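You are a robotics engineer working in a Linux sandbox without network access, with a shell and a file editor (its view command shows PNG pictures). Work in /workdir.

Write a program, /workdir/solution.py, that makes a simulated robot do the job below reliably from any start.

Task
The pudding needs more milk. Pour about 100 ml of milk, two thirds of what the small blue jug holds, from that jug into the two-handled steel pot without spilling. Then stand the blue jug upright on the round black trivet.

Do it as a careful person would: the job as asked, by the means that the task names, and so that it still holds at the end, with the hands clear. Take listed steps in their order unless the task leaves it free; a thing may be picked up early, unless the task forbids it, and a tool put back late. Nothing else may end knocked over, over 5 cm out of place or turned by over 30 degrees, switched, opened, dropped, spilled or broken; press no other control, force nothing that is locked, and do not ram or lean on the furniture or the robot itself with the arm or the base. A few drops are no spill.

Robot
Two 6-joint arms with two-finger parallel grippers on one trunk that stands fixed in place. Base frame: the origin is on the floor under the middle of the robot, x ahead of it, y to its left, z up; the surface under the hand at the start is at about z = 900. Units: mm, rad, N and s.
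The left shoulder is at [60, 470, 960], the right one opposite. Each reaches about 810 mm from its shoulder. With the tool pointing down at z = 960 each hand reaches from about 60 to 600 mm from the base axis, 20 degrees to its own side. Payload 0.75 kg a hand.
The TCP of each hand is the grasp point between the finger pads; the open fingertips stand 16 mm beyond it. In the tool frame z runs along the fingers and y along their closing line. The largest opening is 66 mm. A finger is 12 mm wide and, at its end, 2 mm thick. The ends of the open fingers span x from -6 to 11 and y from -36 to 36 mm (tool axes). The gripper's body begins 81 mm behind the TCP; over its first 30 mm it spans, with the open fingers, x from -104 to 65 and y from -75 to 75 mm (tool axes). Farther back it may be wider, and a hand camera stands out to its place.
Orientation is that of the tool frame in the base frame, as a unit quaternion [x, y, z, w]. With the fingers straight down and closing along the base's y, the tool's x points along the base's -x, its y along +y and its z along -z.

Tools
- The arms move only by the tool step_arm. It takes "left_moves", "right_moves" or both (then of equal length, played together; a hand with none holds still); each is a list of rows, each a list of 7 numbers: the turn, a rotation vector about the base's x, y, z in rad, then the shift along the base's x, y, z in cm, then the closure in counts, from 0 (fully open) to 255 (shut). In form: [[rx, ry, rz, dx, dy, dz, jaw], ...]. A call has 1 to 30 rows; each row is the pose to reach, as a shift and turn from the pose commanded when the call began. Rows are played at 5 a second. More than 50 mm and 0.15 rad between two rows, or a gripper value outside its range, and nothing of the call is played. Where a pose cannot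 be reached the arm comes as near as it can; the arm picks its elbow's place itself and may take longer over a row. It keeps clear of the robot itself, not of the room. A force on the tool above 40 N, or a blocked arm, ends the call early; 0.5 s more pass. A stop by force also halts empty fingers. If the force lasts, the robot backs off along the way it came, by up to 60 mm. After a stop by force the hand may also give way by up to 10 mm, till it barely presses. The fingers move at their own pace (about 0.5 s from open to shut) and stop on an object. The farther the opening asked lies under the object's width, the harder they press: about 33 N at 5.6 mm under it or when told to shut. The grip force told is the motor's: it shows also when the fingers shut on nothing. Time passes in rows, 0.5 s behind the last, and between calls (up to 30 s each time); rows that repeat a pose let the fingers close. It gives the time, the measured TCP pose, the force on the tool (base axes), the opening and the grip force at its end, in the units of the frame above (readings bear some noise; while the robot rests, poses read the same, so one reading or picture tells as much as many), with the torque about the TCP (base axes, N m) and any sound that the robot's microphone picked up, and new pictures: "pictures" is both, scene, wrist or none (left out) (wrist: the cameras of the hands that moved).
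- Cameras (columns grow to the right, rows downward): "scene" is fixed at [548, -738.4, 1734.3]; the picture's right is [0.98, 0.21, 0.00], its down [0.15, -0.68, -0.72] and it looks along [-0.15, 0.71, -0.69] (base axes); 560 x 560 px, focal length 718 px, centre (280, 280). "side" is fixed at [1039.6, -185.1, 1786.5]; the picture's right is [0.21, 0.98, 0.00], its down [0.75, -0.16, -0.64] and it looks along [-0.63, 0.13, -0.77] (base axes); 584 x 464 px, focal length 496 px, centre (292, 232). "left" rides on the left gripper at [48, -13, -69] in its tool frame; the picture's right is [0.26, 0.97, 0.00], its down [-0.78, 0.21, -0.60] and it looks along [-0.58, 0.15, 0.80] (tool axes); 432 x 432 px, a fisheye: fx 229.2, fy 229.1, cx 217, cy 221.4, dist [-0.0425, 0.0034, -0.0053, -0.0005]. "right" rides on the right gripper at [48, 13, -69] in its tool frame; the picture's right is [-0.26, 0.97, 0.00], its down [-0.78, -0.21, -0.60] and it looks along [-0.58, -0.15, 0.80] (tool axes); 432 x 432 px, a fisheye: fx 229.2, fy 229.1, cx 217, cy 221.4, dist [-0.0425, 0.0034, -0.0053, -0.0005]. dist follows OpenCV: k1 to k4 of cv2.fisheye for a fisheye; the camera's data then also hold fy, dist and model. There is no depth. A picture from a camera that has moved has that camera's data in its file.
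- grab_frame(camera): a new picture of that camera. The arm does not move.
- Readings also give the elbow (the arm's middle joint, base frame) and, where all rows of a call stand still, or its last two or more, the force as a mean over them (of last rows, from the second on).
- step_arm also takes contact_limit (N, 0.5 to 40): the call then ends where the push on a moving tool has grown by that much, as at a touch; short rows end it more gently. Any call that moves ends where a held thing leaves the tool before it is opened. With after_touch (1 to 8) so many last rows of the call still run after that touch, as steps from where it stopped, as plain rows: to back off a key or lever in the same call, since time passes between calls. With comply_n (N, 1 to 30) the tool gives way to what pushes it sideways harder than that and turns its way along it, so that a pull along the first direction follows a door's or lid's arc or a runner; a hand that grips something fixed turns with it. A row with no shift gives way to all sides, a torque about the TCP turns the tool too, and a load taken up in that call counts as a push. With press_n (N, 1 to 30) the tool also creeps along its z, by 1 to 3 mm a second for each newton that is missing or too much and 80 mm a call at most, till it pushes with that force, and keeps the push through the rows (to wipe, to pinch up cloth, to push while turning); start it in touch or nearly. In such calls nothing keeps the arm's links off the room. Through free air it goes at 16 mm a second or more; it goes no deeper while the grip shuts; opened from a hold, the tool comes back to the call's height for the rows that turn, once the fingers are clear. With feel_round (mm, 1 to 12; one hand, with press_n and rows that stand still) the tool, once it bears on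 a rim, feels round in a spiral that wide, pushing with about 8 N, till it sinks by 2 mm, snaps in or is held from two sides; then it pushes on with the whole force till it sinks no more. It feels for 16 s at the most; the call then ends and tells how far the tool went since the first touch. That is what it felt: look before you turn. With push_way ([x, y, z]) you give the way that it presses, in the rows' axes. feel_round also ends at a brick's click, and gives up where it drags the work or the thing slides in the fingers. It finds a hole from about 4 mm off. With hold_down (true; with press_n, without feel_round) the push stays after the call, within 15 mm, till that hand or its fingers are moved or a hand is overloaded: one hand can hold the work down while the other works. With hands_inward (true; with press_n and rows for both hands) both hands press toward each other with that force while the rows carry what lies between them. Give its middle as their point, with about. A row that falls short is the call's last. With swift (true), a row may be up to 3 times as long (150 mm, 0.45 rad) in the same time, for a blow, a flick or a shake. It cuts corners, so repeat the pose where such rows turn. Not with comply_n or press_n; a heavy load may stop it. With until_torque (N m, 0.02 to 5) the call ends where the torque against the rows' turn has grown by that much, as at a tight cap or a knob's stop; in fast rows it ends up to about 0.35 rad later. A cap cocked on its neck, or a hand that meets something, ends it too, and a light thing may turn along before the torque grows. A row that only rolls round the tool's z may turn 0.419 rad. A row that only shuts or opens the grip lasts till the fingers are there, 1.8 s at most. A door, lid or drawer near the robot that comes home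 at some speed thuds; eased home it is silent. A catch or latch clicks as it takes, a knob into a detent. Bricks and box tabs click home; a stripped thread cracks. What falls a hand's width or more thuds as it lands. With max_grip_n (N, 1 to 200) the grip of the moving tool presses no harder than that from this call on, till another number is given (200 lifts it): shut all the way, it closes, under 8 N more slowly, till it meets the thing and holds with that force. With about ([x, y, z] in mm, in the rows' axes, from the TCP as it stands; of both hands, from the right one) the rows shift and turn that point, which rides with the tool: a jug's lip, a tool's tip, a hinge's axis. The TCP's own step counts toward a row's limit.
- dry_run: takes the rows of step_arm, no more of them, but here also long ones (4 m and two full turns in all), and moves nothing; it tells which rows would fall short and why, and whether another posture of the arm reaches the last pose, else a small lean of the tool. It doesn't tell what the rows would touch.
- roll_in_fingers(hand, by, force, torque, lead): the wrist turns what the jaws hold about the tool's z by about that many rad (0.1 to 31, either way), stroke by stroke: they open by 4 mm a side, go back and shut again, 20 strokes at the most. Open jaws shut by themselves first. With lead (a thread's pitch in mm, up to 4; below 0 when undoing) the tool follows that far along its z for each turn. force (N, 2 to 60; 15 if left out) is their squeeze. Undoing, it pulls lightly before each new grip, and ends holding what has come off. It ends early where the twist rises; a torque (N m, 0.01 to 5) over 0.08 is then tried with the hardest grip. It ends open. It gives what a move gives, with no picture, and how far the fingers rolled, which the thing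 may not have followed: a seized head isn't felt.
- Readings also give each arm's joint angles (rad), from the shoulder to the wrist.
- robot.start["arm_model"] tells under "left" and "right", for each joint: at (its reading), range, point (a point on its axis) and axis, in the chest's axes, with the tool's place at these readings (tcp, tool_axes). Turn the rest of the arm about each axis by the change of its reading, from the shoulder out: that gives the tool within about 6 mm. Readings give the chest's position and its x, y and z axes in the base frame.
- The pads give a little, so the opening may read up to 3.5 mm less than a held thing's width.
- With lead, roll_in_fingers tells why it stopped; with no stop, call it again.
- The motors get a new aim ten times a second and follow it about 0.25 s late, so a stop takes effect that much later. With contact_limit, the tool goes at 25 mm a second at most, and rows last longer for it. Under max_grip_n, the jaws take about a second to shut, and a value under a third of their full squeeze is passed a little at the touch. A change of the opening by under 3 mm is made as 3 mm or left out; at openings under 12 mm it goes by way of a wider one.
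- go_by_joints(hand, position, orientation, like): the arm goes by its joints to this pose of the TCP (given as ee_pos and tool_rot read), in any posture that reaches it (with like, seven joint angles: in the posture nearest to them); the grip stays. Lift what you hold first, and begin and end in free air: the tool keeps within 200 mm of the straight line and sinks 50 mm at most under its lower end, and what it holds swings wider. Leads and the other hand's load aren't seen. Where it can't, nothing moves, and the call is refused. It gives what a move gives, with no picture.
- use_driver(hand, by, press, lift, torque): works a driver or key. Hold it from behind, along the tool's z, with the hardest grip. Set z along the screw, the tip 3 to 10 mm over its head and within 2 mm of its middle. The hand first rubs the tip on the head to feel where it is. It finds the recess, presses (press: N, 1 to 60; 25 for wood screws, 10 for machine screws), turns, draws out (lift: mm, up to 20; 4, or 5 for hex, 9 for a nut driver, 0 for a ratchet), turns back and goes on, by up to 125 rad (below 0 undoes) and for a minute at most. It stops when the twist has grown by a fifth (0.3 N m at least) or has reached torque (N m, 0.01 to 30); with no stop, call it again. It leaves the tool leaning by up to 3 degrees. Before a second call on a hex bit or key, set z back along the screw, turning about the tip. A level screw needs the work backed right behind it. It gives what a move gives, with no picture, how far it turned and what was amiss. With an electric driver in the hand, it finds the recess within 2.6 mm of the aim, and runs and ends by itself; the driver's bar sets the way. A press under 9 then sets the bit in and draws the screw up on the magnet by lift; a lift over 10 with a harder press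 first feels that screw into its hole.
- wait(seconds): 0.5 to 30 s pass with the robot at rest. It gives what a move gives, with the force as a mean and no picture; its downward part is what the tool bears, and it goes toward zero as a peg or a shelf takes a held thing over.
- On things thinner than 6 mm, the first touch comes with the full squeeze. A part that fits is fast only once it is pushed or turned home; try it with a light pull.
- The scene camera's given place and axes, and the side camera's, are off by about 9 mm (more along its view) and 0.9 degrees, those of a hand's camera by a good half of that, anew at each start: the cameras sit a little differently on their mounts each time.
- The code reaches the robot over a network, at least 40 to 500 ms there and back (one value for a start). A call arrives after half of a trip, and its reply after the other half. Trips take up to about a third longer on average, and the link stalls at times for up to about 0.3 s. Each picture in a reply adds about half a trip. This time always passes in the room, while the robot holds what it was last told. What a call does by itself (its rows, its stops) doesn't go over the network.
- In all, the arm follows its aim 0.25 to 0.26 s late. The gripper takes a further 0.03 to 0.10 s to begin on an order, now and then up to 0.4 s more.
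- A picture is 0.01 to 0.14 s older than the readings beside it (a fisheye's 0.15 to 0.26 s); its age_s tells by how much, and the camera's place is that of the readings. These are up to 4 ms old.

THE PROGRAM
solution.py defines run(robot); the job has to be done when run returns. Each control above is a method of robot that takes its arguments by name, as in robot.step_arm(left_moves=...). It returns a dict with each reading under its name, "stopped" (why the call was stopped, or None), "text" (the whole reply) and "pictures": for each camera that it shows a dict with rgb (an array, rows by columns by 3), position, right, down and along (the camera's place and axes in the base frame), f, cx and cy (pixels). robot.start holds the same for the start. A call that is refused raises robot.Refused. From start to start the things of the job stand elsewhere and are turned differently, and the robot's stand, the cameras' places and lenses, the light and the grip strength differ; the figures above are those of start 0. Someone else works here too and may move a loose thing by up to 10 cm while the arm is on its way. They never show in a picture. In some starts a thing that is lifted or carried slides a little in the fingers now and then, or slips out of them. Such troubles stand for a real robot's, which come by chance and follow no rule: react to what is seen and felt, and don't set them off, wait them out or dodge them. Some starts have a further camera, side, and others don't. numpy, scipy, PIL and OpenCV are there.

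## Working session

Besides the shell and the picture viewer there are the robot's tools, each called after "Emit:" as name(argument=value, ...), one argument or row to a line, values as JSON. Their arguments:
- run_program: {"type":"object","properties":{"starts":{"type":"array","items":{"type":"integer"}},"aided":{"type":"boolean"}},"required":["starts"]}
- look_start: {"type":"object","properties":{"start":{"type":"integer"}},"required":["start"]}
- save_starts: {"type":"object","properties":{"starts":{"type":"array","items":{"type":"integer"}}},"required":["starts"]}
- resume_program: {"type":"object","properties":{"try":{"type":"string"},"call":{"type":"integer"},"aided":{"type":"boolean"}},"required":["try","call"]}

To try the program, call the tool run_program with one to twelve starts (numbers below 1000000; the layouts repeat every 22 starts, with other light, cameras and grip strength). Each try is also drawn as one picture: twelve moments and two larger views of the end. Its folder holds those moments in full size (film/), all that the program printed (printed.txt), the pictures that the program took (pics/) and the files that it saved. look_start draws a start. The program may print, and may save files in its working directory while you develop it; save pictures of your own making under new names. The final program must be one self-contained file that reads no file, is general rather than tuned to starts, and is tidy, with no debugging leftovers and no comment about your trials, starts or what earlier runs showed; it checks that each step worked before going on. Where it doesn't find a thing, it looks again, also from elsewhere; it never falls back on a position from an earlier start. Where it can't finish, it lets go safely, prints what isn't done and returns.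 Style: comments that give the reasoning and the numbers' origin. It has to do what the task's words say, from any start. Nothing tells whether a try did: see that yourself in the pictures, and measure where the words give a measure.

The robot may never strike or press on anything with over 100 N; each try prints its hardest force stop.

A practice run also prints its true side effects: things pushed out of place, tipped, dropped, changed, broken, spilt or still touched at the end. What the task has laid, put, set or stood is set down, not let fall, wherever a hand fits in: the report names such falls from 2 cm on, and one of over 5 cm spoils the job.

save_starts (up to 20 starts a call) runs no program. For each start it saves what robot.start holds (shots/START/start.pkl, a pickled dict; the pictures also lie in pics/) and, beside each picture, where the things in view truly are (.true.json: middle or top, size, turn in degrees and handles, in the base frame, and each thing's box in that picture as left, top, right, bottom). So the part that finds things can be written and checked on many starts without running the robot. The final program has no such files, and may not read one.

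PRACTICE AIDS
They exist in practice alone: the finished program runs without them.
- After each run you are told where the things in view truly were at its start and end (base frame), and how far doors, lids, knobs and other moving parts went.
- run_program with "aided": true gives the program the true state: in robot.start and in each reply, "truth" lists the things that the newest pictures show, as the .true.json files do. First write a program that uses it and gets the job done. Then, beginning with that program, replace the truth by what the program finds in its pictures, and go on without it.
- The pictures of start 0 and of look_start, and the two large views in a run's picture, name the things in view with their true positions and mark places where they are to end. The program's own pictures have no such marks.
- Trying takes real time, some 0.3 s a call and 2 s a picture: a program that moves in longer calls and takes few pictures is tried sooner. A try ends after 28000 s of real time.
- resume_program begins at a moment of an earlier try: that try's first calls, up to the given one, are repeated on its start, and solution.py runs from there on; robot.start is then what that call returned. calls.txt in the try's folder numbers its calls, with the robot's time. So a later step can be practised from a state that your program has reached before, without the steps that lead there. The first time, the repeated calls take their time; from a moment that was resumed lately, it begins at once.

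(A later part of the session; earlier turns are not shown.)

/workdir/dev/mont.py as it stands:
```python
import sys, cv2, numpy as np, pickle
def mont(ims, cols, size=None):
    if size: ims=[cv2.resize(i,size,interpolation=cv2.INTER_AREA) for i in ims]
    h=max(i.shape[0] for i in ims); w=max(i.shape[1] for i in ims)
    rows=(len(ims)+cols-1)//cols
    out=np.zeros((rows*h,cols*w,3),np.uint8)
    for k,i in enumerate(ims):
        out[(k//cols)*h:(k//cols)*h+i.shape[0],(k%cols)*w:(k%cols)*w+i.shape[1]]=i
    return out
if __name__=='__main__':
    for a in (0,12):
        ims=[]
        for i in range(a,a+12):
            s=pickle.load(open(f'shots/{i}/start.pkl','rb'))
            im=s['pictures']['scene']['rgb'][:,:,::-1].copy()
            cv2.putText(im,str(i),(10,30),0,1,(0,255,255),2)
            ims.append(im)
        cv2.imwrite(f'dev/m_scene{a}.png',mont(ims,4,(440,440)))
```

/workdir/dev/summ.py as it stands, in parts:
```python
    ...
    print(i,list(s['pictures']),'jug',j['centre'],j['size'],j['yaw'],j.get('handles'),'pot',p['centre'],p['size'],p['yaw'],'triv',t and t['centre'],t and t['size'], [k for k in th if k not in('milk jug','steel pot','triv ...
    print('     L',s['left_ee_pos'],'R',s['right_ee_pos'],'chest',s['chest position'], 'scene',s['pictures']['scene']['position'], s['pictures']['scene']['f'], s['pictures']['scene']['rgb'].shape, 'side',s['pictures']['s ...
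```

```bash
cd /workdir; python3 - <<'E'
import cv2, sys, glob
sys.path.insert(0,'dev')
from mont import mont
fs=sorted(glob.glob('runs/004_start8/pics/*_right.png')+glob.glob('runs/004_start8/pics/*_left.png'))[2:]
ims=[]
for f in fs:
    im=cv2.imread(f); cv2.putText(im,f[-13:-4],(5,22),0,0.7,(0,255,255),2); ims.append(im)
cv2.imwrite('dev/out.png',mont(ims[:12],4))
E
```

```text
(no output)
```

View /workdir/dev/out.png

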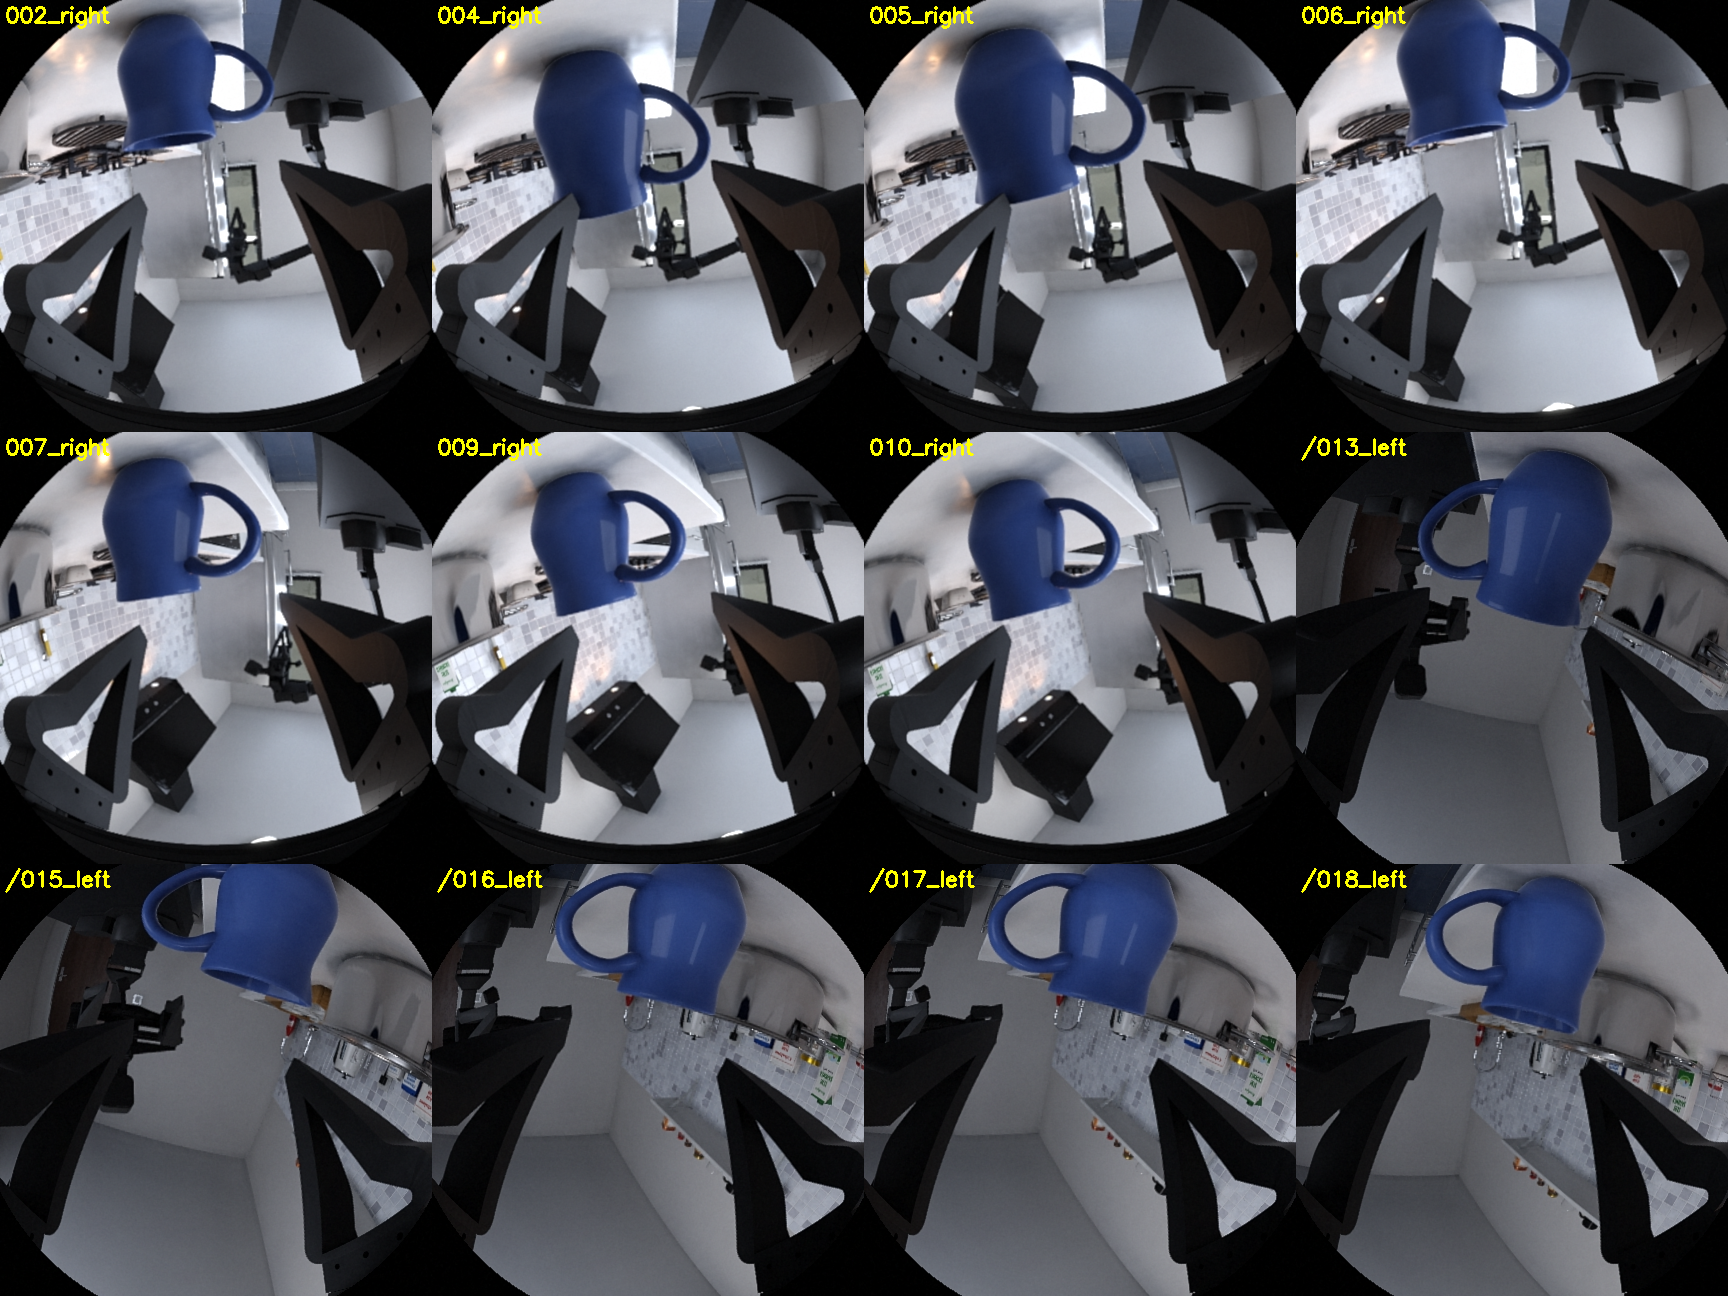

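```bash
cd /workdir; cat > dev/geo.py <<'E'
import numpy as np, cv2, json, pickle, glob
from scipy.spatial.transform import Rotation as Rot
class Cam:
    def __init__(s,d,rgb=None):
        s.p=np.array(d['position'],float)
        M=np.array([d['right'],d['down'],d['along']],float).T
        u,_,vt=np.linalg.svd(M); s.R=u@vt
        s.fx=d['f']; s.fy=d.get('fy',d['f']); s.cx=d['cx']; s.cy=d['cy']
        s.k=np.array(d['dist'],float) if d.get('model')=='fisheye' else None
        s.rgb=d.get('rgb',rgb); s.d=d
    def copy(s):
        import copy; c=copy.copy(s); c.p=s.p.copy(); c.R=s.R.copy(); return c
    def pc(s,Q):
        if s.k is None: return np.stack([s.fx*Q[...,0]/Q[...,2]+s.cx,s.fy*Q[...,1]/Q[...,2]+s.cy],-1)
        r=np.hypot(Q[...,0],Q[...,1])+1e-9; t=np.arctan2(r,Q[...,2]); t2=t*t
        td=t*(1+t2*(s.k[0]+t2*(s.k[1]+t2*(s.k[2]+t2*s.k[3]))))
        return np.stack([s.fx*td*Q[...,0]/r+s.cx,s.fy*td*Q[...,1]/r+s.cy],-1)
    def proj(s,P): return s.pc((np.asarray(P,float)-s.p)@s.R)
    def rayc(s,uv):
        uv=np.asarray(uv,float); x=(uv[...,0]-s.cx)/s.fx; y=(uv[...,1]-s.cy)/s.fy
        if s.k is None: v=np.stack([x,y,np.ones_like(x)],-1); return v/np.linalg.norm(v,axis=-1,keepdims=True)
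        td=np.hypot(x,y)+1e-9; t=td.copy()
        for _ in range(8):
            t2=t*t; t=np.minimum(td/(1+t2*(s.k[0]+t2*(s.k[1]+t2*(s.k[2]+t2*s.k[3])))),1.5)
        return np.stack([np.sin(t)*x/td,np.sin(t)*y/td,np.cos(t)],-1)
    def ray(s,uv): return s.rayc(uv)@s.R.T
def load(f):
    d=json.load(open(f[:-4]+'.json')); return Cam(d,cv2.imread(f)[:,:,::-1].copy())
def virt(cam,target,fov=0.9,n=600,up=(0,0,1)):
    a=np.array(target,float)-cam.p; a/=np.linalg.norm(a); r=np.cross(a,up); r/=np.linalg.norm(r); d=np.cross(a,r)
    f=n/2/np.tan(fov/2); g=(np.arange(n)-n/2)/f
    D=a+g[None,:,None]*r+g[:,None,None]*d
    uv=cam.proj(cam.p+D).astype(np.float32)
    return cv2.remap(cam.rgb,uv[...,0],uv[...,1],cv2.INTER_CUBIC)
E
python3 - <<'E'
import sys; sys.path.insert(0,'/workdir/dev')
from geo import *
from mont import mont
ims=[]
for f in ['004_right','005_right','007_right','013_left','002_right','016_left']:
    c=load(f'/workdir/runs/004_start8/pics/{f}.png')
    im=virt(c,[300,-27,950],1.1)
    ims.append((255*(im[:,:,::-1]/255.)**0.7).astype('uint8')); print(f,c.p)
cv2.imwrite('/workdir/dev/out.png',mont(ims,3))
E
```

```text
004_right [ 275.8 -166.3  977.9]
005_right [ 273.5 -153.2  992.8]
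007_right [ 216.2 -150.   998.5]
013_left [283.9 119.7 973.2]
002_right [ 272.3 -177.4 1031.2]
016_left [227.6  99.4 996.3]
```

View /workdir/dev/out.png

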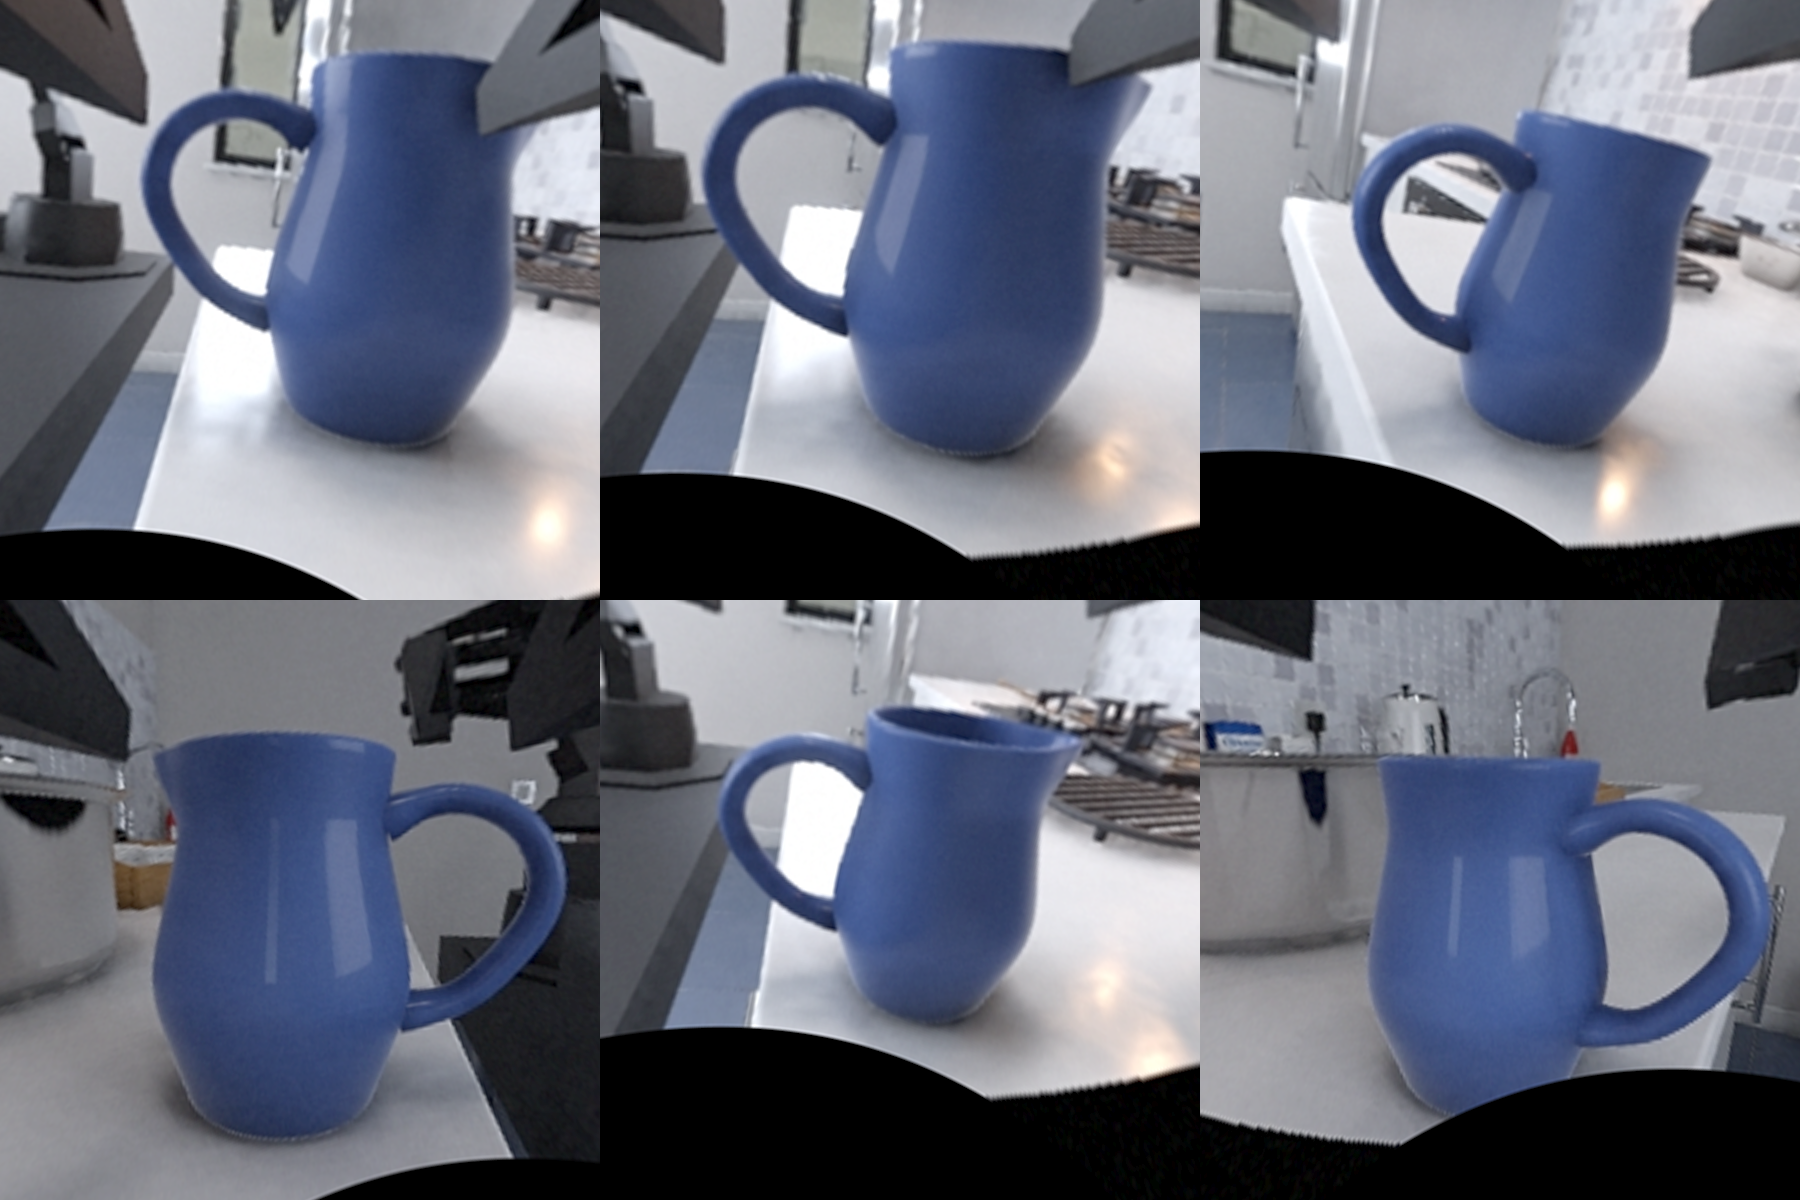

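```bash
cd /workdir; cat > dev/fitshape.py <<'E'
import sys; sys.path.insert(0,'/workdir/dev')
from geo import *
from mont import mont
from scipy.interpolate import CubicSpline, PchipInterpolator
from scipy.ndimage import map_coordinates
ZK=np.array([1,6,14,22,30,38,48,58,68,78,86,93,98.5])
P0=dict(r=np.array([26,28.5,32,35.5,37.5,37.3,35.5,33,30.5,28.5,28,28.8,29.5]),
        sp=np.array([8.,75,0.45,1.5,0.]),  # size, z0, width, power, dz
        h=np.array([[-26,81],[-38,86],[-52,88],[-66,80],[-73,64],[-68,48],[-53,35],[-35,30]],float).ravel(),
        ht=np.array([4.1,5.5]),wall=np.array([1.5]))
def pack(P): return np.concatenate([P[k] for k in P0])
def unpack(x):
    o={};i=0
    for k in P0: o[k]=x[i:i+len(P0[k])]; i+=len(P0[k])
    return o
def mesh(P):
    f=CubicSpline(ZK,P['r'],bc_type='natural'); z=np.linspace(1,98.5,40); r=f(z); w=P['wall'][0]
    a=np.linspace(0,np.pi,7)[1:]
    R=np.r_[r[0]-4,r[0]-1,r,r[-1]-w+w*np.cos(a),r[-2]-2*w]; Z=np.r_[0,0.1,z,98.5+1.5*np.sin(a),z[-2]]
    ph=np.linspace(-np.pi,np.pi,73)
    s,z0,wd,pw,dz=P['sp']
    b=(np.clip((Z-z0)/(100-z0),1e-6,1)**pw)[:,None]*np.exp(-(ph/wd)**2)[None]
    RR=R[:,None]+s*b
    body=np.stack([RR*np.cos(ph),RR*np.sin(ph),Z[:,None]+dz*b],-1)
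    H=P['h'].reshape(-1,2); g=CubicSpline(np.arange(len(H)),H,bc_type='natural'); t=np.linspace(0,len(H)-1,36)
    c=g(t); d=g(t,1); d/=np.linalg.norm(d,axis=1,keepdims=True); n=np.stack([d[:,1],-d[:,0]],1)
    ps=np.linspace(0,2*np.pi,17)
    xz=c[:,None]+P['ht'][0]*np.cos(ps)[None,:,None]*n[:,None]
    han=np.stack([xz[...,0],np.broadcast_to(P['ht'][1]*np.sin(ps),xz.shape[:2]),xz[...,1]],-1)
    return [body,han]
def normals(G,sign):
    n=np.cross(np.gradient(G,axis=1),np.gradient(G,axis=0)); return sign*n/(np.linalg.norm(n,axis=-1,keepdims=True)+1e-12)
def flat(M): return np.concatenate([g.reshape(-1,3) for g in M])
def render(M,cam,S=2):
    m=np.zeros((cam.rgb.shape[0]*S,cam.rgb.shape[1]*S),np.uint8)
    for G in M:
        uv=np.round(((cam.proj(G)+0.5)*S-0.5)*16).astype(np.int32)
        q=np.stack([uv[:-1,:-1],uv[1:,:-1],uv[1:,1:],uv[:-1,1:]],2).reshape(-1,4,2)
        for a in q: cv2.fillConvexPoly(m,a,1,8,4)
        if G is M[0]: cv2.fillPoly(m,[uv[0]],1,8,4); cv2.fillPoly(m,[uv[-1]],1,8,4)
    return m
def contour(M,cam):
    ia=[];ib=[];w=[];N=[];off=0
    for G,sg in zip(M,(1,1)):
        n=normals(G,sg)
        if G is M[1] and n[18,0,0]>0: n=-n
        s=((G-cam.p)*n).sum(-1); I=np.arange(s.size).reshape(s.shape)
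        for A,B in ((I[:-1],I[1:]),(I[:,:-1],I[:,1:])):
            A=A.ravel();B=B.ravel(); sa=s.ravel()[A]; sb=s.ravel()[B]; k=sa*sb<0
            t=sa[k]/(sa[k]-sb[k]); ia.append(A[k]+off); ib.append(B[k]+off); w.append(t)
            N.append(n.reshape(-1,3)[A[k]]*(1-t[:,None])+n.reshape(-1,3)[B[k]]*t[:,None])
        off+=s.size
    ia,ib,w,N=map(np.concatenate,(ia,ib,w,N)); F=flat(M); X=F[ia]*(1-w[:,None])+F[ib]*w[:,None]
    uv=cam.proj(X); n2=cam.proj(X+0.1*N)-uv; n2/=np.linalg.norm(n2,axis=1,keepdims=True)
    m=render(M,cam); ok=np.ones(len(uv),bool)
    for d in (1.5,3):
        q=((uv+d*n2)+0.5)*2-0.5; ok&=map_coordinates(m,[q[:,1],q[:,0]],order=0,cval=1)==0
    ok&=np.hypot(uv[:,0]-cam.cx,uv[:,1]-cam.cy)<225
    ok&=(uv>3).all(1)&(uv<428).all(1)
    return ia[ok],ib[ok],w[ok],uv[ok],n2[ok]
def edges(cam,uv,n2,L):
    s=np.arange(-L-2,L+2.01,0.5); q=uv[:,None]+s[None,:,None]*n2[:,None]
    pr=map_coordinates(cam.B,[q[...,1],q[...,0]],order=1,mode='nearest')
    g=pr[:,:-4]-pr[:,4:]; ss=s[2:-2]
    k=np.argmax(g[:,1:-1],1)+1; i=np.arange(len(k)); a,b,c=g[i,k-1],g[i,k],g[i,k+1]
    d=ss[k]+0.5*np.clip(0.5*(a-c)/np.minimum(a-2*b+c,-1e-6),-1,1)
    return uv+d[:,None]*n2,b>cam.thr
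def moved(cam,x):
    c=cam.copy(); Q=Rot.from_rotvec(x[:3]).as_matrix(); o=np.array([0,0,60.])
    c.R=Q@cam.R; c.p=Q@(cam.p-o)+o+x[3:]; return c
def tojug(cam,centre,yaw):
    a=np.radians(yaw+180); Q=Rot.from_euler('z',a).as_matrix(); o=np.array([centre[0],centre[1],900.])+Q[:,0]*20
    cam.p=Q.T@(cam.p-o); cam.R=Q.T@cam.R
    f=cv2.GaussianBlur(cam.rgb.astype(np.float32),(0,0),0.7); cam.B=f[...,2]-f[...,0]; cam.thr=12
    return cam
if __name__=='__main__':
    cams=[tojug(load(f'/workdir/runs/004_start8/pics/{f}.png'),[295,-27],177) for f in ['002_right','004_right','005_right','006_right','007_right','009_right','013_left','015_left','016_left','018_left']]
    cams+=[tojug(load(f'/workdir/runs/003_start4/pics/{k:03d}_left.png'),[322,145],-103) for k in range(2,11)]
    c0=[c.copy() for c in cams]
    x=pack(P0)
    # coarse: centroid shift
    for i,c in enumerate(cams):
        m=render(mesh(P0),c)[::2,::2]; f=c.rgb.astype(float); bl=((c.B>35)&(c.B>0.3*f[...,2])).astype(np.uint8)
        n,lab,st,ce=cv2.connectedComponentsWithStats(bl); k=max(range(1,n),key=lambda k:((lab==k)&(m>0)).sum())
        cs,_=cv2.findContours((lab==k).astype(np.uint8),cv2.RETR_EXTERNAL,cv2.CHAIN_APPROX_NONE)
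        def cen(cs): 
            mm=cv2.moments(max(cs,key=len)); return np.array([mm['m10'],mm['m01']])/mm['m00']
        a=c.ray(cen(cs)); b=c.ray(cen(cv2.findContours(m.copy(),cv2.RETR_EXTERNAL,cv2.CHAIN_APPROX_NONE)[0]))
        c.R=Rot.from_rotvec(np.cross(a,b)).as_matrix()@c.R
    for it,L in enumerate([14,12,10,8,6,5,4,4,3,3,3,2,2,2,2,2]):
        M=mesh(unpack(x)); F=flat(M); shape=it>=4
        dF=[(flat(mesh(unpack(x+0.01*e)))-F)/0.01 for e in np.eye(len(x))] if shape else []
        nx=len(x); A=np.zeros((nx+6*len(cams),)*2); b=np.zeros(len(A)); rs=[]
        for i,c in enumerate(cams):
            ia,ib,w,uv,n2=contour(M,c); tg,ok=edges(c,uv,n2,L); ia,ib,w,uv,n2,tg=[a[ok] for a in (ia,ib,w,uv,n2,tg)]
            g=lambda F:F[ia]*(1-w[:,None])+F[ib]*w[:,None]
            X=g(F); r=((tg-uv)*n2).sum(1); J=np.zeros((len(r),len(A)))
            for j,d in enumerate(dF): J[:,j]=((c.proj(X+0.01*g(d))-uv)*n2).sum(1)/0.01
            for j in range(6): J[:,nx+6*i+j]=((moved(c,1e-4*np.eye(6)[j]).proj(X)-uv)*n2).sum(1)/1e-4
            W=1/(1+(r/(L/4))**2)**2; A+=J.T@(W[:,None]*J); b+=J.T@(W*r); rs.append(np.median(abs(r)))
        A+=np.diag(np.r_[np.full(nx,3.),np.tile([300,300,300,.02,.02,.02],len(cams))])
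        d=np.linalg.solve(A,b); x=x+d[:nx]
        cams=[moved(c,d[nx+6*i:nx+6*i+6]) for i,c in enumerate(cams)]
        print(it,np.round(rs,2))
    P=unpack(x); np.set_printoptions(suppress=True,precision=2,linewidth=150)
    for k in P: print(k,P[k])
    F=flat(mesh(P)); print(F.min(0),F.max(0),F.max(0)-F.min(0))
    ims=[]
    for c,a in zip(cams,c0):
        print('cam err rot',np.degrees(Rot.from_matrix(c.R@a.R.T).as_rotvec()),'pos',c.p-a.p)
        _,_,_,uv,_=contour(mesh(P),c); im=cv2.resize(c.rgb[:,:,::-1],None,fx=2,fy=2,interpolation=cv2.INTER_CUBIC)
        for u in uv: cv2.circle(im,tuple(np.round((u+.5)*2-.5).astype(int)),0,(0,255,255),-1)
        m=(uv.mean(0)*2).astype(int); im=cv2.copyMakeBorder(im,200,200,200,200,0)[m[1]:m[1]+400,m[0]:m[0]+400]; ims.append(im)
    cv2.imwrite('/workdir/dev/out.png',mont(ims[:16],4))
    for c in cams: c.d=None
    pickle.dump((P,cams),open('/workdir/dev/shape.pkl','wb'))
E
time python3 dev/fitshape.py
```

```text
0 [7.13 5.21 5.17 5.72 8.64 6.81 3.66 3.68 3.92 3.95 3.81 7.89 2.71 2.95
 3.04 2.69 3.73 1.99 3.75]
1 [3.7  2.23 1.68 2.88 2.78 1.56 1.09 1.22 0.76 0.97 1.17 1.57 0.82 0.68
 0.93 0.95 1.35 0.66 0.82]
2 [1.28 0.87 1.   1.83 0.73 0.71 0.7  0.8  0.6  0.61 0.6  0.62 0.63 0.53
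 0.79 0.58 0.91 0.59 0.53]
3 [1.09 0.61 0.6  1.32 0.62 0.68 0.57 0.72 0.54 0.55 0.46 0.44 0.47 0.39
 0.81 0.58 0.82 0.56 0.49]
4 [1.   0.47 0.51 0.93 0.61 0.66 0.54 0.63 0.52 0.5  0.44 0.49 0.46 0.34
 0.72 0.52 0.7  0.55 0.45]
5 [0.36 0.34 0.38 0.6  0.39 0.43 0.37 0.35 0.3  0.3  0.29 0.31 0.37 0.35
 0.44 0.34 0.38 0.39 0.35]
6 [0.21 0.19 0.23 0.54 0.32 0.43 0.27 0.25 0.2  0.23 0.24 0.25 0.38 0.33
 0.33 0.26 0.26 0.31 0.28]
7 [0.24 0.19 0.25 0.45 0.33 0.41 0.21 0.21 0.15 0.18 0.22 0.23 0.4  0.33
 0.33 0.23 0.23 0.32 0.28]
8 [0.26 0.18 0.25 0.3  0.32 0.34 0.21 0.21 0.14 0.17 0.19 0.2  0.38 0.32
 0.33 0.21 0.2  0.32 0.28]
9 [0.26 0.17 0.22 0.28 0.28 0.24 0.2  0.18 0.13 0.17 0.17 0.19 0.37 0.31
 0.36 0.19 0.18 0.3  0.27]
10 [0.23 0.18 0.19 0.22 0.26 0.16 0.17 0.19 0.12 0.17 0.17 0.19 0.35 0.31
 0.38 0.16 0.18 0.27 0.25]
11 [0.23 0.16 0.18 0.19 0.22 0.17 0.16 0.17 0.14 0.16 0.15 0.18 0.33 0.3
 0.38 0.17 0.19 0.27 0.25]
12 [0.22 0.16 0.19 0.17 0.18 0.17 0.15 0.16 0.13 0.15 0.14 0.17 0.32 0.28
 0.37 0.15 0.21 0.24 0.26]
13 [0.22 0.15 0.18 0.15 0.17 0.17 0.14 0.15 0.12 0.14 0.14 0.16 0.31 0.28
 0.36 0.15 0.2  0.23 0.25]
14 [0.22 0.16 0.15 0.15 0.18 0.18 0.14 0.15 0.13 0.14 0.13 0.16 0.3  0.29
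 0.33 0.15 0.19 0.23 0.25]
15 [0.23 0.16 0.15 0.14 0.18 0.17 0.14 0.14 0.13 0.14 0.13 0.16 0.29 0.29
 0.31 0.15 0.19 0.22 0.26]
r [27.62 29.31 31.96 34.44 36.56 37.12 35.67 33.46 31.19 29.39 29.42 30.39 31.07]
sp [ 8.51 75.07  0.34  0.81 -0.11]
h [-28.04  77.85 -38.62  85.73 -51.77  86.69 -65.12  79.78 -71.79  65.57 -66.65  49.17 -50.89  32.11 -35.48  29.3 ]
ht [4.11 6.22]
wall [4.03]
[-75.9  -37.16  -0.  ] [ 39.16  37.16 100.  ] [115.06  74.31 100.  ]
cam err rot [-2.7  -7.24  1.78] pos [-4.56 -5.57 -6.07]
cam err rot [-2.2  -6.68  1.97] pos [-10.59  -7.25 -12.31]
cam err rot [-2.26 -6.84  2.25] pos [ -6.81  -7.46 -11.17]
cam err rot [-2.65 -7.15  2.19] pos [-4.84 -6.44 -9.15]
cam err rot [ -6.93 -11.63   8.08] pos [ -4.19 -10.66  -6.95]
cam err rot [-4.79 -5.9   5.1 ] pos [-14.48  -9.09  -9.21]
cam err rot [-1.31  0.35  1.45] pos [ 7.42 -6.93  3.94]
cam err rot [-0.96  0.59  0.66] pos [ 8.44 -7.1   4.95]
cam err rot [-1.57 -0.06  1.29] pos [10.53 -4.9   3.66]
cam err rot [-1.6   0.6   1.29] pos [ 8.81 -5.56  1.36]
cam err rot [ 3.7   1.47 -2.42] pos [19.66 -5.52 10.89]
cam err rot [ 3.76  1.55 -2.07] pos [19.45 -5.47 10.51]
cam err rot [ 4.4  -4.03 -2.25] pos [ 6.12 -7.3   8.65]
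cam err rot [ 2.38 -2.17 -3.31] pos [ 8.77 -5.01 11.4 ]
cam err rot [ 3.8   1.93 -2.38] pos [ 10.37 -14.3    6.06]
cam err rot [ 3.96  0.53 -2.28] pos [12.46  6.9  12.67]
cam err rot [ 3.14  0.13 -0.99] pos [19.96 -1.56  4.51]
cam err rot [ 4.2  -1.47  0.37] pos [17.22  9.74  2.74]
cam err rot [ 2.04  2.05 -2.27] pos [ 14.92 -11.73   6.51]
real	0m2.614s
user	0m4.437s
sys	0m0.177s
```

View /workdir/dev/out.png

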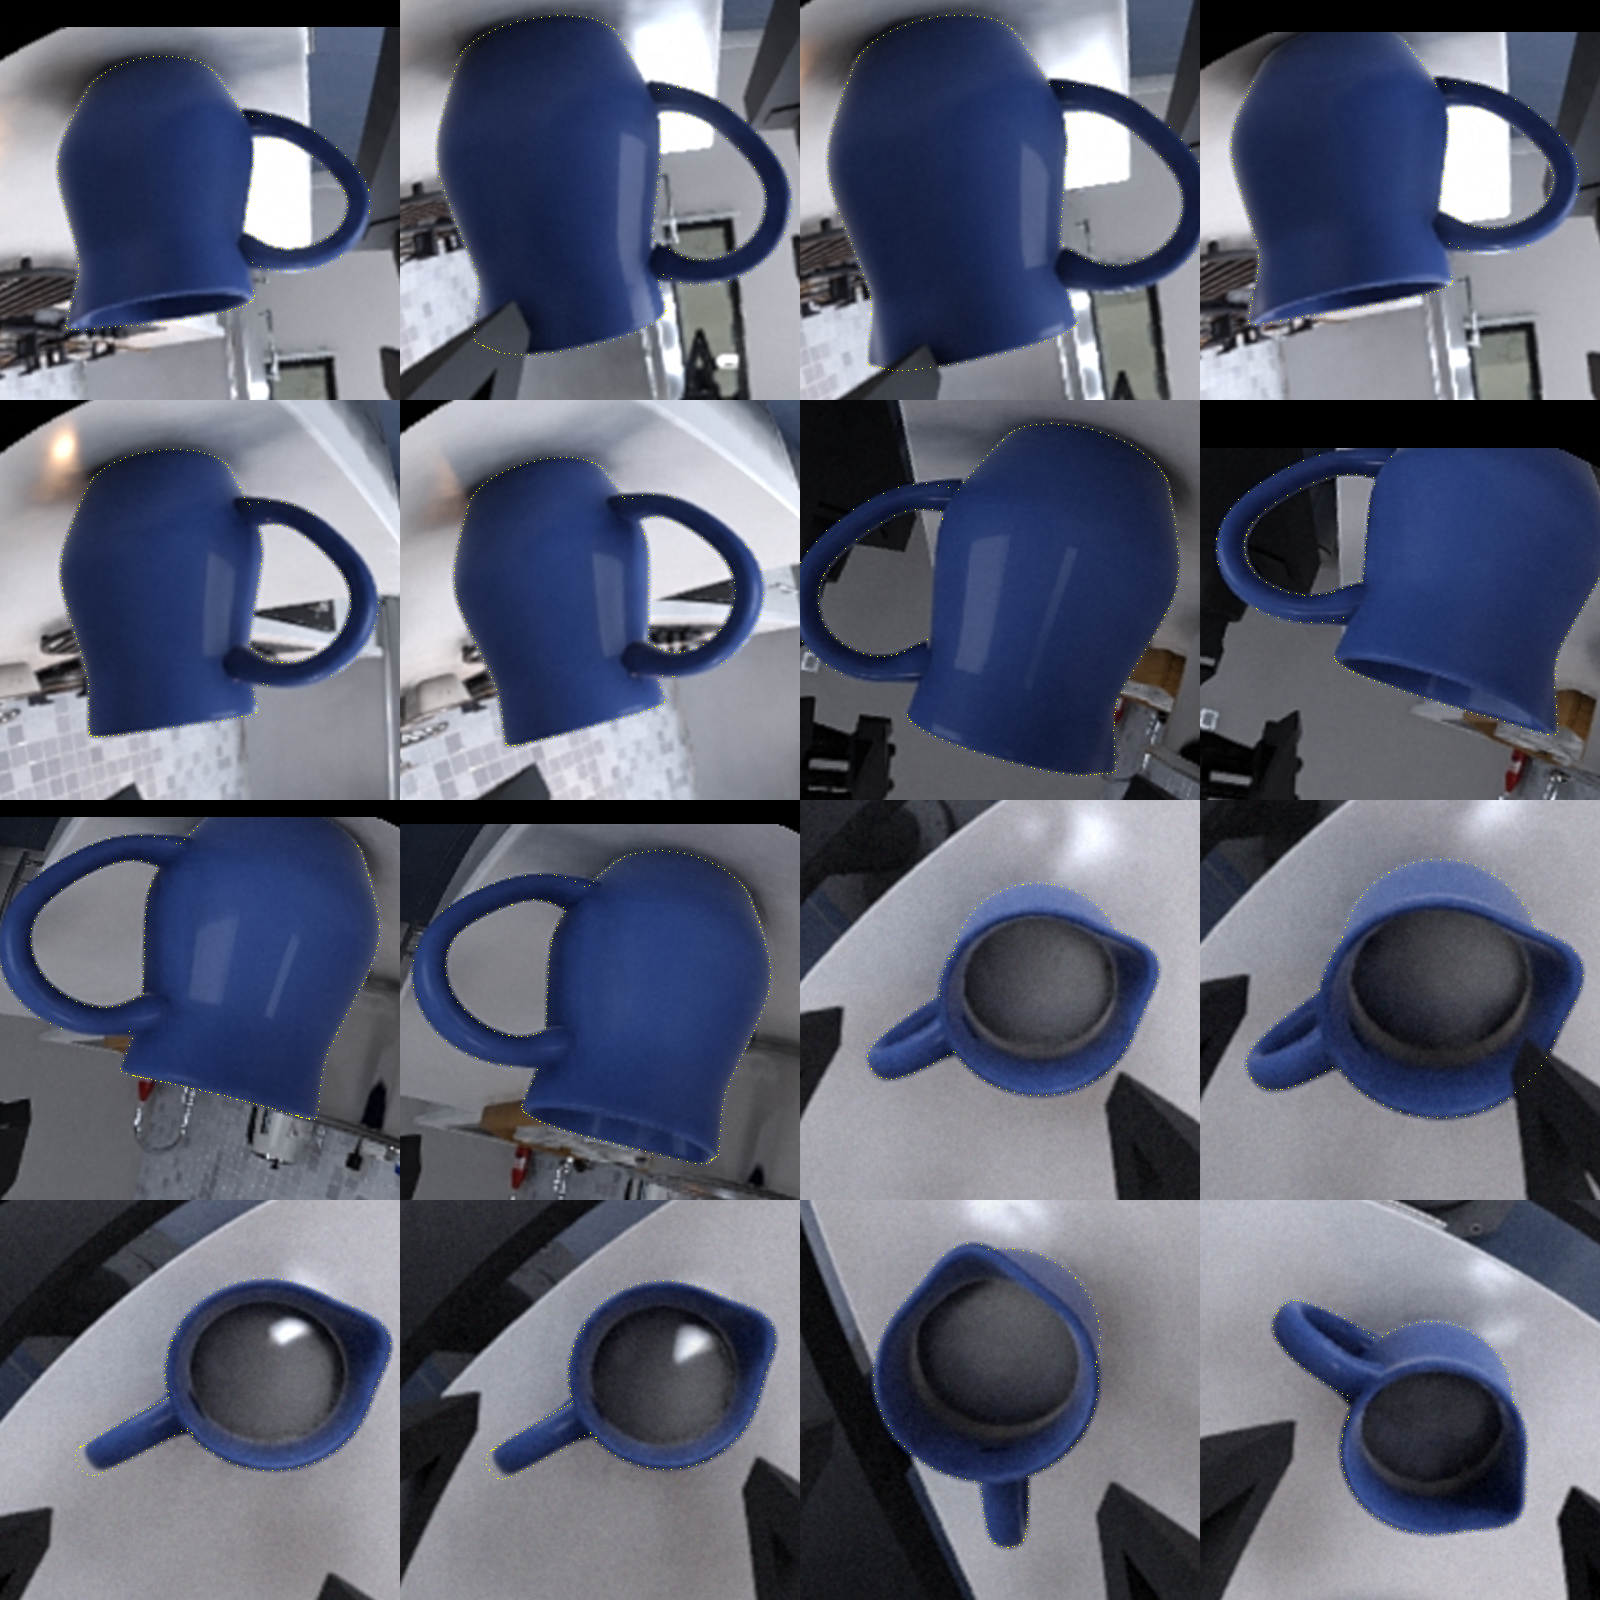

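```bash
cd /workdir; python3 - <<'E'
import sys; sys.path.insert(0,'/workdir/dev')
from geo import *
from mont import mont
ims=[]
for i in range(12):
    s=pickle.load(open(f'shots/{i}/start.pkl','rb')); p=s['pictures']['left']
    im=(255*(p['rgb'][:,:,::-1]/255.)**0.55).astype('uint8'); cv2.putText(im,str(i),(5,22),0,0.7,(0,255,255),2); ims.append(im)
cv2.imwrite('dev/out.png',mont(ims,4))
for i in range(40):
    s=pickle.load(open(f'shots/{i}/start.pkl','rb')); p=s['pictures']['left']; c=Cam(p)
    R=Rot.from_quat(s['left_tool_rot']).as_matrix()
    print(i,p['rgb'].shape,p['f'],p['fy'],p['cx'],p['cy'],p['dist'],np.round(R.T@(c.p-s['left_ee_pos']),1),np.round(R.T@c.R[:,2],3),np.round(R.T@c.R[:,0],3))
E
```

```text
0 (432, 432, 3) 229.2 229.1 217.0 221.4 [-0.0425  0.0034 -0.0053 -0.0005] [ 48.2 -11.9 -69.7] [-0.578  0.152  0.802] [0.256 0.967 0.001]
1 (432, 432, 3) 229.2 229.1 217.0 221.4 [-0.0425  0.0034 -0.0053 -0.0005] [ 48.5 -12.1 -69.6] [-0.577  0.153  0.802] [0.258 0.966 0.001]
2 (432, 432, 3) 229.2 229.1 217.0 221.4 [-0.0425  0.0034 -0.0053 -0.0005] [ 46.7 -13.1 -70. ] [-0.576  0.151  0.803] [0.256 0.967 0.001]
3 (432, 432, 3) 229.2 229.1 217.0 221.4 [-0.0425  0.0034 -0.0053 -0.0005] [ 49.  -13.4 -69.7] [-0.578  0.154  0.801] [ 0.258  0.966 -0.   ]
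4 (432, 432, 3) 229.2 229.1 217.0 221.4 [-0.0425  0.0034 -0.0053 -0.0005] [ 47.2 -11.7 -70. ] [-0.577  0.152  0.802] [0.256 0.967 0.   ]
5 (432, 432, 3) 229.2 229.1 217.0 221.4 [-0.0425  0.0034 -0.0053 -0.0005] [ 46.8 -12.3 -69.8] [-0.579  0.152  0.801] [0.256 0.967 0.001]
6 (432, 432, 3) 229.2 229.1 217.0 221.4 [-0.0425  0.0034 -0.0053 -0.0005] [ 48.5 -13.4 -70. ] [-0.579  0.154  0.801] [ 0.255  0.967 -0.001]
7 (432, 432, 3) 229.2 229.1 217.0 221.4 [-0.0425  0.0034 -0.0053 -0.0005] [ 48.8 -12.1 -70.2] [-0.575  0.154  0.803] [ 0.257  0.966 -0.001]
8 (432, 432, 3) 229.2 229.1 217.0 221.4 [-0.0425  0.0034 -0.0053 -0.0005] [ 48.2 -12.2 -69.7] [-0.578  0.153  0.802] [0.257 0.966 0.001]
9 (432, 432, 3) 229.2 229.1 217.0 221.4 [-0.0425  0.0034 -0.0053 -0.0005] [ 48.9 -13.1 -70. ] [-0.577  0.152  0.802] [0.255 0.967 0.   ]
10 (432, 432, 3) 229.2 229.1 217.0 221.4 [-0.0425  0.0034 -0.0053 -0.0005] [ 47.1 -13.3 -69.9] [-0.578  0.154  0.801] [ 0.256  0.967 -0.   ]
11 (432, 432, 3) 229.2 229.1 217.0 221.4 [-0.0425  0.0034 -0.0053 -0.0005] [ 48.4 -11.8 -70. ] [-0.576  0.149  0.804] [0.254 0.967 0.002]
12 (432, 432, 3) 229.2 229.1 217.0 221.4 [-0.0425  0.0034 -0.0053 -0.0005] [ 48.4 -12.2 -69.7] [-0.575  0.152  0.804] [0.257 0.966 0.001]
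13 (432, 432, 3) 229.2 229.1 217.0 221.4 [-0.0425  0.0034 -0.0053 -0.0005] [ 46.8 -12.4 -69.8] [-0.577  0.151  0.802] [0.254 0.967 0.   ]
14 (432, 432, 3) 229.2 229.1 217.0 221.4 [-0.0425  0.0034 -0.0053 -0.0005] [ 47.1 -12.2 -69.6] [-0.577  0.153  0.802] [ 0.256  0.967 -0.   ]
15 (432, 432, 3) 229.2 229.1 217.0 221.4 [-0.0425  0.0034 -0.0053 -0.0005] [ 47.6 -11.6 -69.8] [-0.577  0.152  0.802] [0.255 0.967 0.   ]
16 (432, 432, 3) 229.2 229.1 217.0 221.4 [-0.0425  0.0034 -0.0053 -0.0005] [ 47.2 -12.1 -69.6] [-0.579  0.153  0.801] [0.256 0.967 0.   ]
17 (432, 432, 3) 229.2 229.1 217.0 221.4 [-0.0425  0.0034 -0.0053 -0.0005] [ 48.7 -13.  -69.9] [-0.576  0.154  0.803] [ 0.257  0.966 -0.001]
18 (432, 432, 3) 229.2 229.1 217.0 221.4 [-0.0425  0.0034 -0.0053 -0.0005] [ 47.2 -12.3 -69.8] [-0.577  0.153  0.803] [ 0.256  0.967 -0.001]
19 (432, 432, 3) 229.2 229.1 217.0 221.4 [-0.0425  0.0034 -0.0053 -0.0005] [ 48.7 -14.1 -69. ] [-0.578  0.154  0.802] [ 0.256  0.967 -0.001]
20 (432, 432, 3) 229.2 229.1 217.0 221.4 [-0.0425  0.0034 -0.0053 -0.0005] [ 48.  -11.8 -69.7] [-0.577  0.154  0.802] [ 0.255  0.967 -0.001]
21 (432, 432, 3) 229.2 229.1 217.0 221.4 [-0.0425  0.0034 -0.0053 -0.0005] [ 48.3 -11.9 -69.4] [-0.577  0.152  0.802] [0.256 0.967 0.001]
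22 (432, 432, 3) 229.2 229.1 217.0 221.4 [-0.0425  0.0034 -0.0053 -0.0005] [ 46.6 -12.8 -69.9] [-0.578  0.15   0.802] [0.256 0.967 0.003]
23 (432, 432, 3) 229.2 229.1 217.0 221.4 [-0.0425  0.0034 -0.0053 -0.0005] [ 48.7 -13.  -69.8] [-0.578  0.154  0.802] [ 0.258  0.966 -0.   ]
24 (432, 432, 3) 229.2 229.1 217.0 221.4 [-0.0425  0.0034 -0.0053 -0.0005] [ 48.6 -12.3 -69.9] [-0.578  0.151  0.802] [0.256 0.967 0.002]
25 (432, 432, 3) 229.2 229.1 217.0 221.4 [-0.0425  0.0034 -0.0053 -0.0005] [ 47.6 -11.4 -69.8] [-0.578  0.153  0.801] [0.258 0.966 0.002]
26 (432, 432, 3) 229.2 229.1 217.0 221.4 [-0.0425  0.0034 -0.0053 -0.0005] [ 48.6 -13.8 -69.8] [-0.576  0.153  0.803] [0.257 0.966 0.   ]
27 (432, 432, 3) 229.2 229.1 217.0 221.4 [-0.0425  0.0034 -0.0053 -0.0005] [ 47.1 -12.3 -69.5] [-0.577  0.154  0.802] [ 0.257  0.967 -0.   ]
28 (432, 432, 3) 229.2 229.1 217.0 221.4 [-0.0425  0.0034 -0.0053 -0.0005] [ 48.6 -12.1 -69.9] [-0.576  0.154  0.803] [ 0.255  0.967 -0.002]
29 (432, 432, 3) 229.2 229.1 217.0 221.4 [-0.0425  0.0034 -0.0053 -0.0005] [ 47.1 -13.  -70. ] [-0.577  0.153  0.803] [0.256 0.967 0.   ]
30 (432, 432, 3) 229.2 229.1 217.0 221.4 [-0.0425  0.0034 -0.0053 -0.0005] [ 48.  -11.5 -70. ] [-0.577  0.155  0.802] [ 0.258  0.966 -0.001]
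31 (432, 432, 3) 229.2 229.1 217.0 221.4 [-0.0425  0.0034 -0.0053 -0.0005] [ 47.  -13.  -69.8] [-0.577  0.151  0.803] [0.256 0.967 0.002]
32 (432, 432, 3) 229.2 229.1 217.0 221.4 [-0.0425  0.0034 -0.0053 -0.0005] [ 46.7 -12.8 -69.8] [-0.577  0.152  0.802] [0.255 0.967 0.   ]
33 (432, 432, 3) 229.2 229.1 217.0 221.4 [-0.0425  0.0034 -0.0053 -0.0005] [ 48.7 -12.7 -69.7] [-0.578  0.155  0.801] [ 0.257  0.967 -0.001]
34 (432, 432, 3) 229.2 229.1 217.0 221.4 [-0.0425  0.0034 -0.0053 -0.0005] [ 48.7 -12.7 -69.7] [-0.578  0.155  0.801] [ 0.256  0.967 -0.003]
35 (432, 432, 3) 229.2 229.1 217.0 221.4 [-0.0425  0.0034 -0.0053 -0.0005] [ 47.9 -11.7 -69.4] [-0.577  0.151  0.803] [0.256 0.967 0.002]
36 (432, 432, 3) 229.2 229.1 217.0 221.4 [-0.0425  0.0034 -0.0053 -0.0005] [ 47.4 -13.9 -70. ] [-0.578  0.152  0.802] [0.256 0.967 0.001]
37 (432, 432, 3) 229.2 229.1 217.0 221.4 [-0.0425  0.0034 -0.0053 -0.0005] [ 46.9 -12.9 -70. ] [-0.579  0.152  0.801] [0.255 0.967 0.001]
38 (432, 432, 3) 229.2 229.1 217.0 221.4 [-0.0425  0.0034 -0.0053 -0.0005] [ 46.8 -12.  -69.5] [-0.575  0.152  0.804] [ 0.255  0.967 -0.001]
39 (432, 432, 3) 229.2 229.1 217.0 221.4 [-0.0425  0.0034 -0.0053 -0.0005] [ 48.8 -12.5 -69.9] [-0.577  0.152  0.803] [0.255 0.967 0.001]
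```

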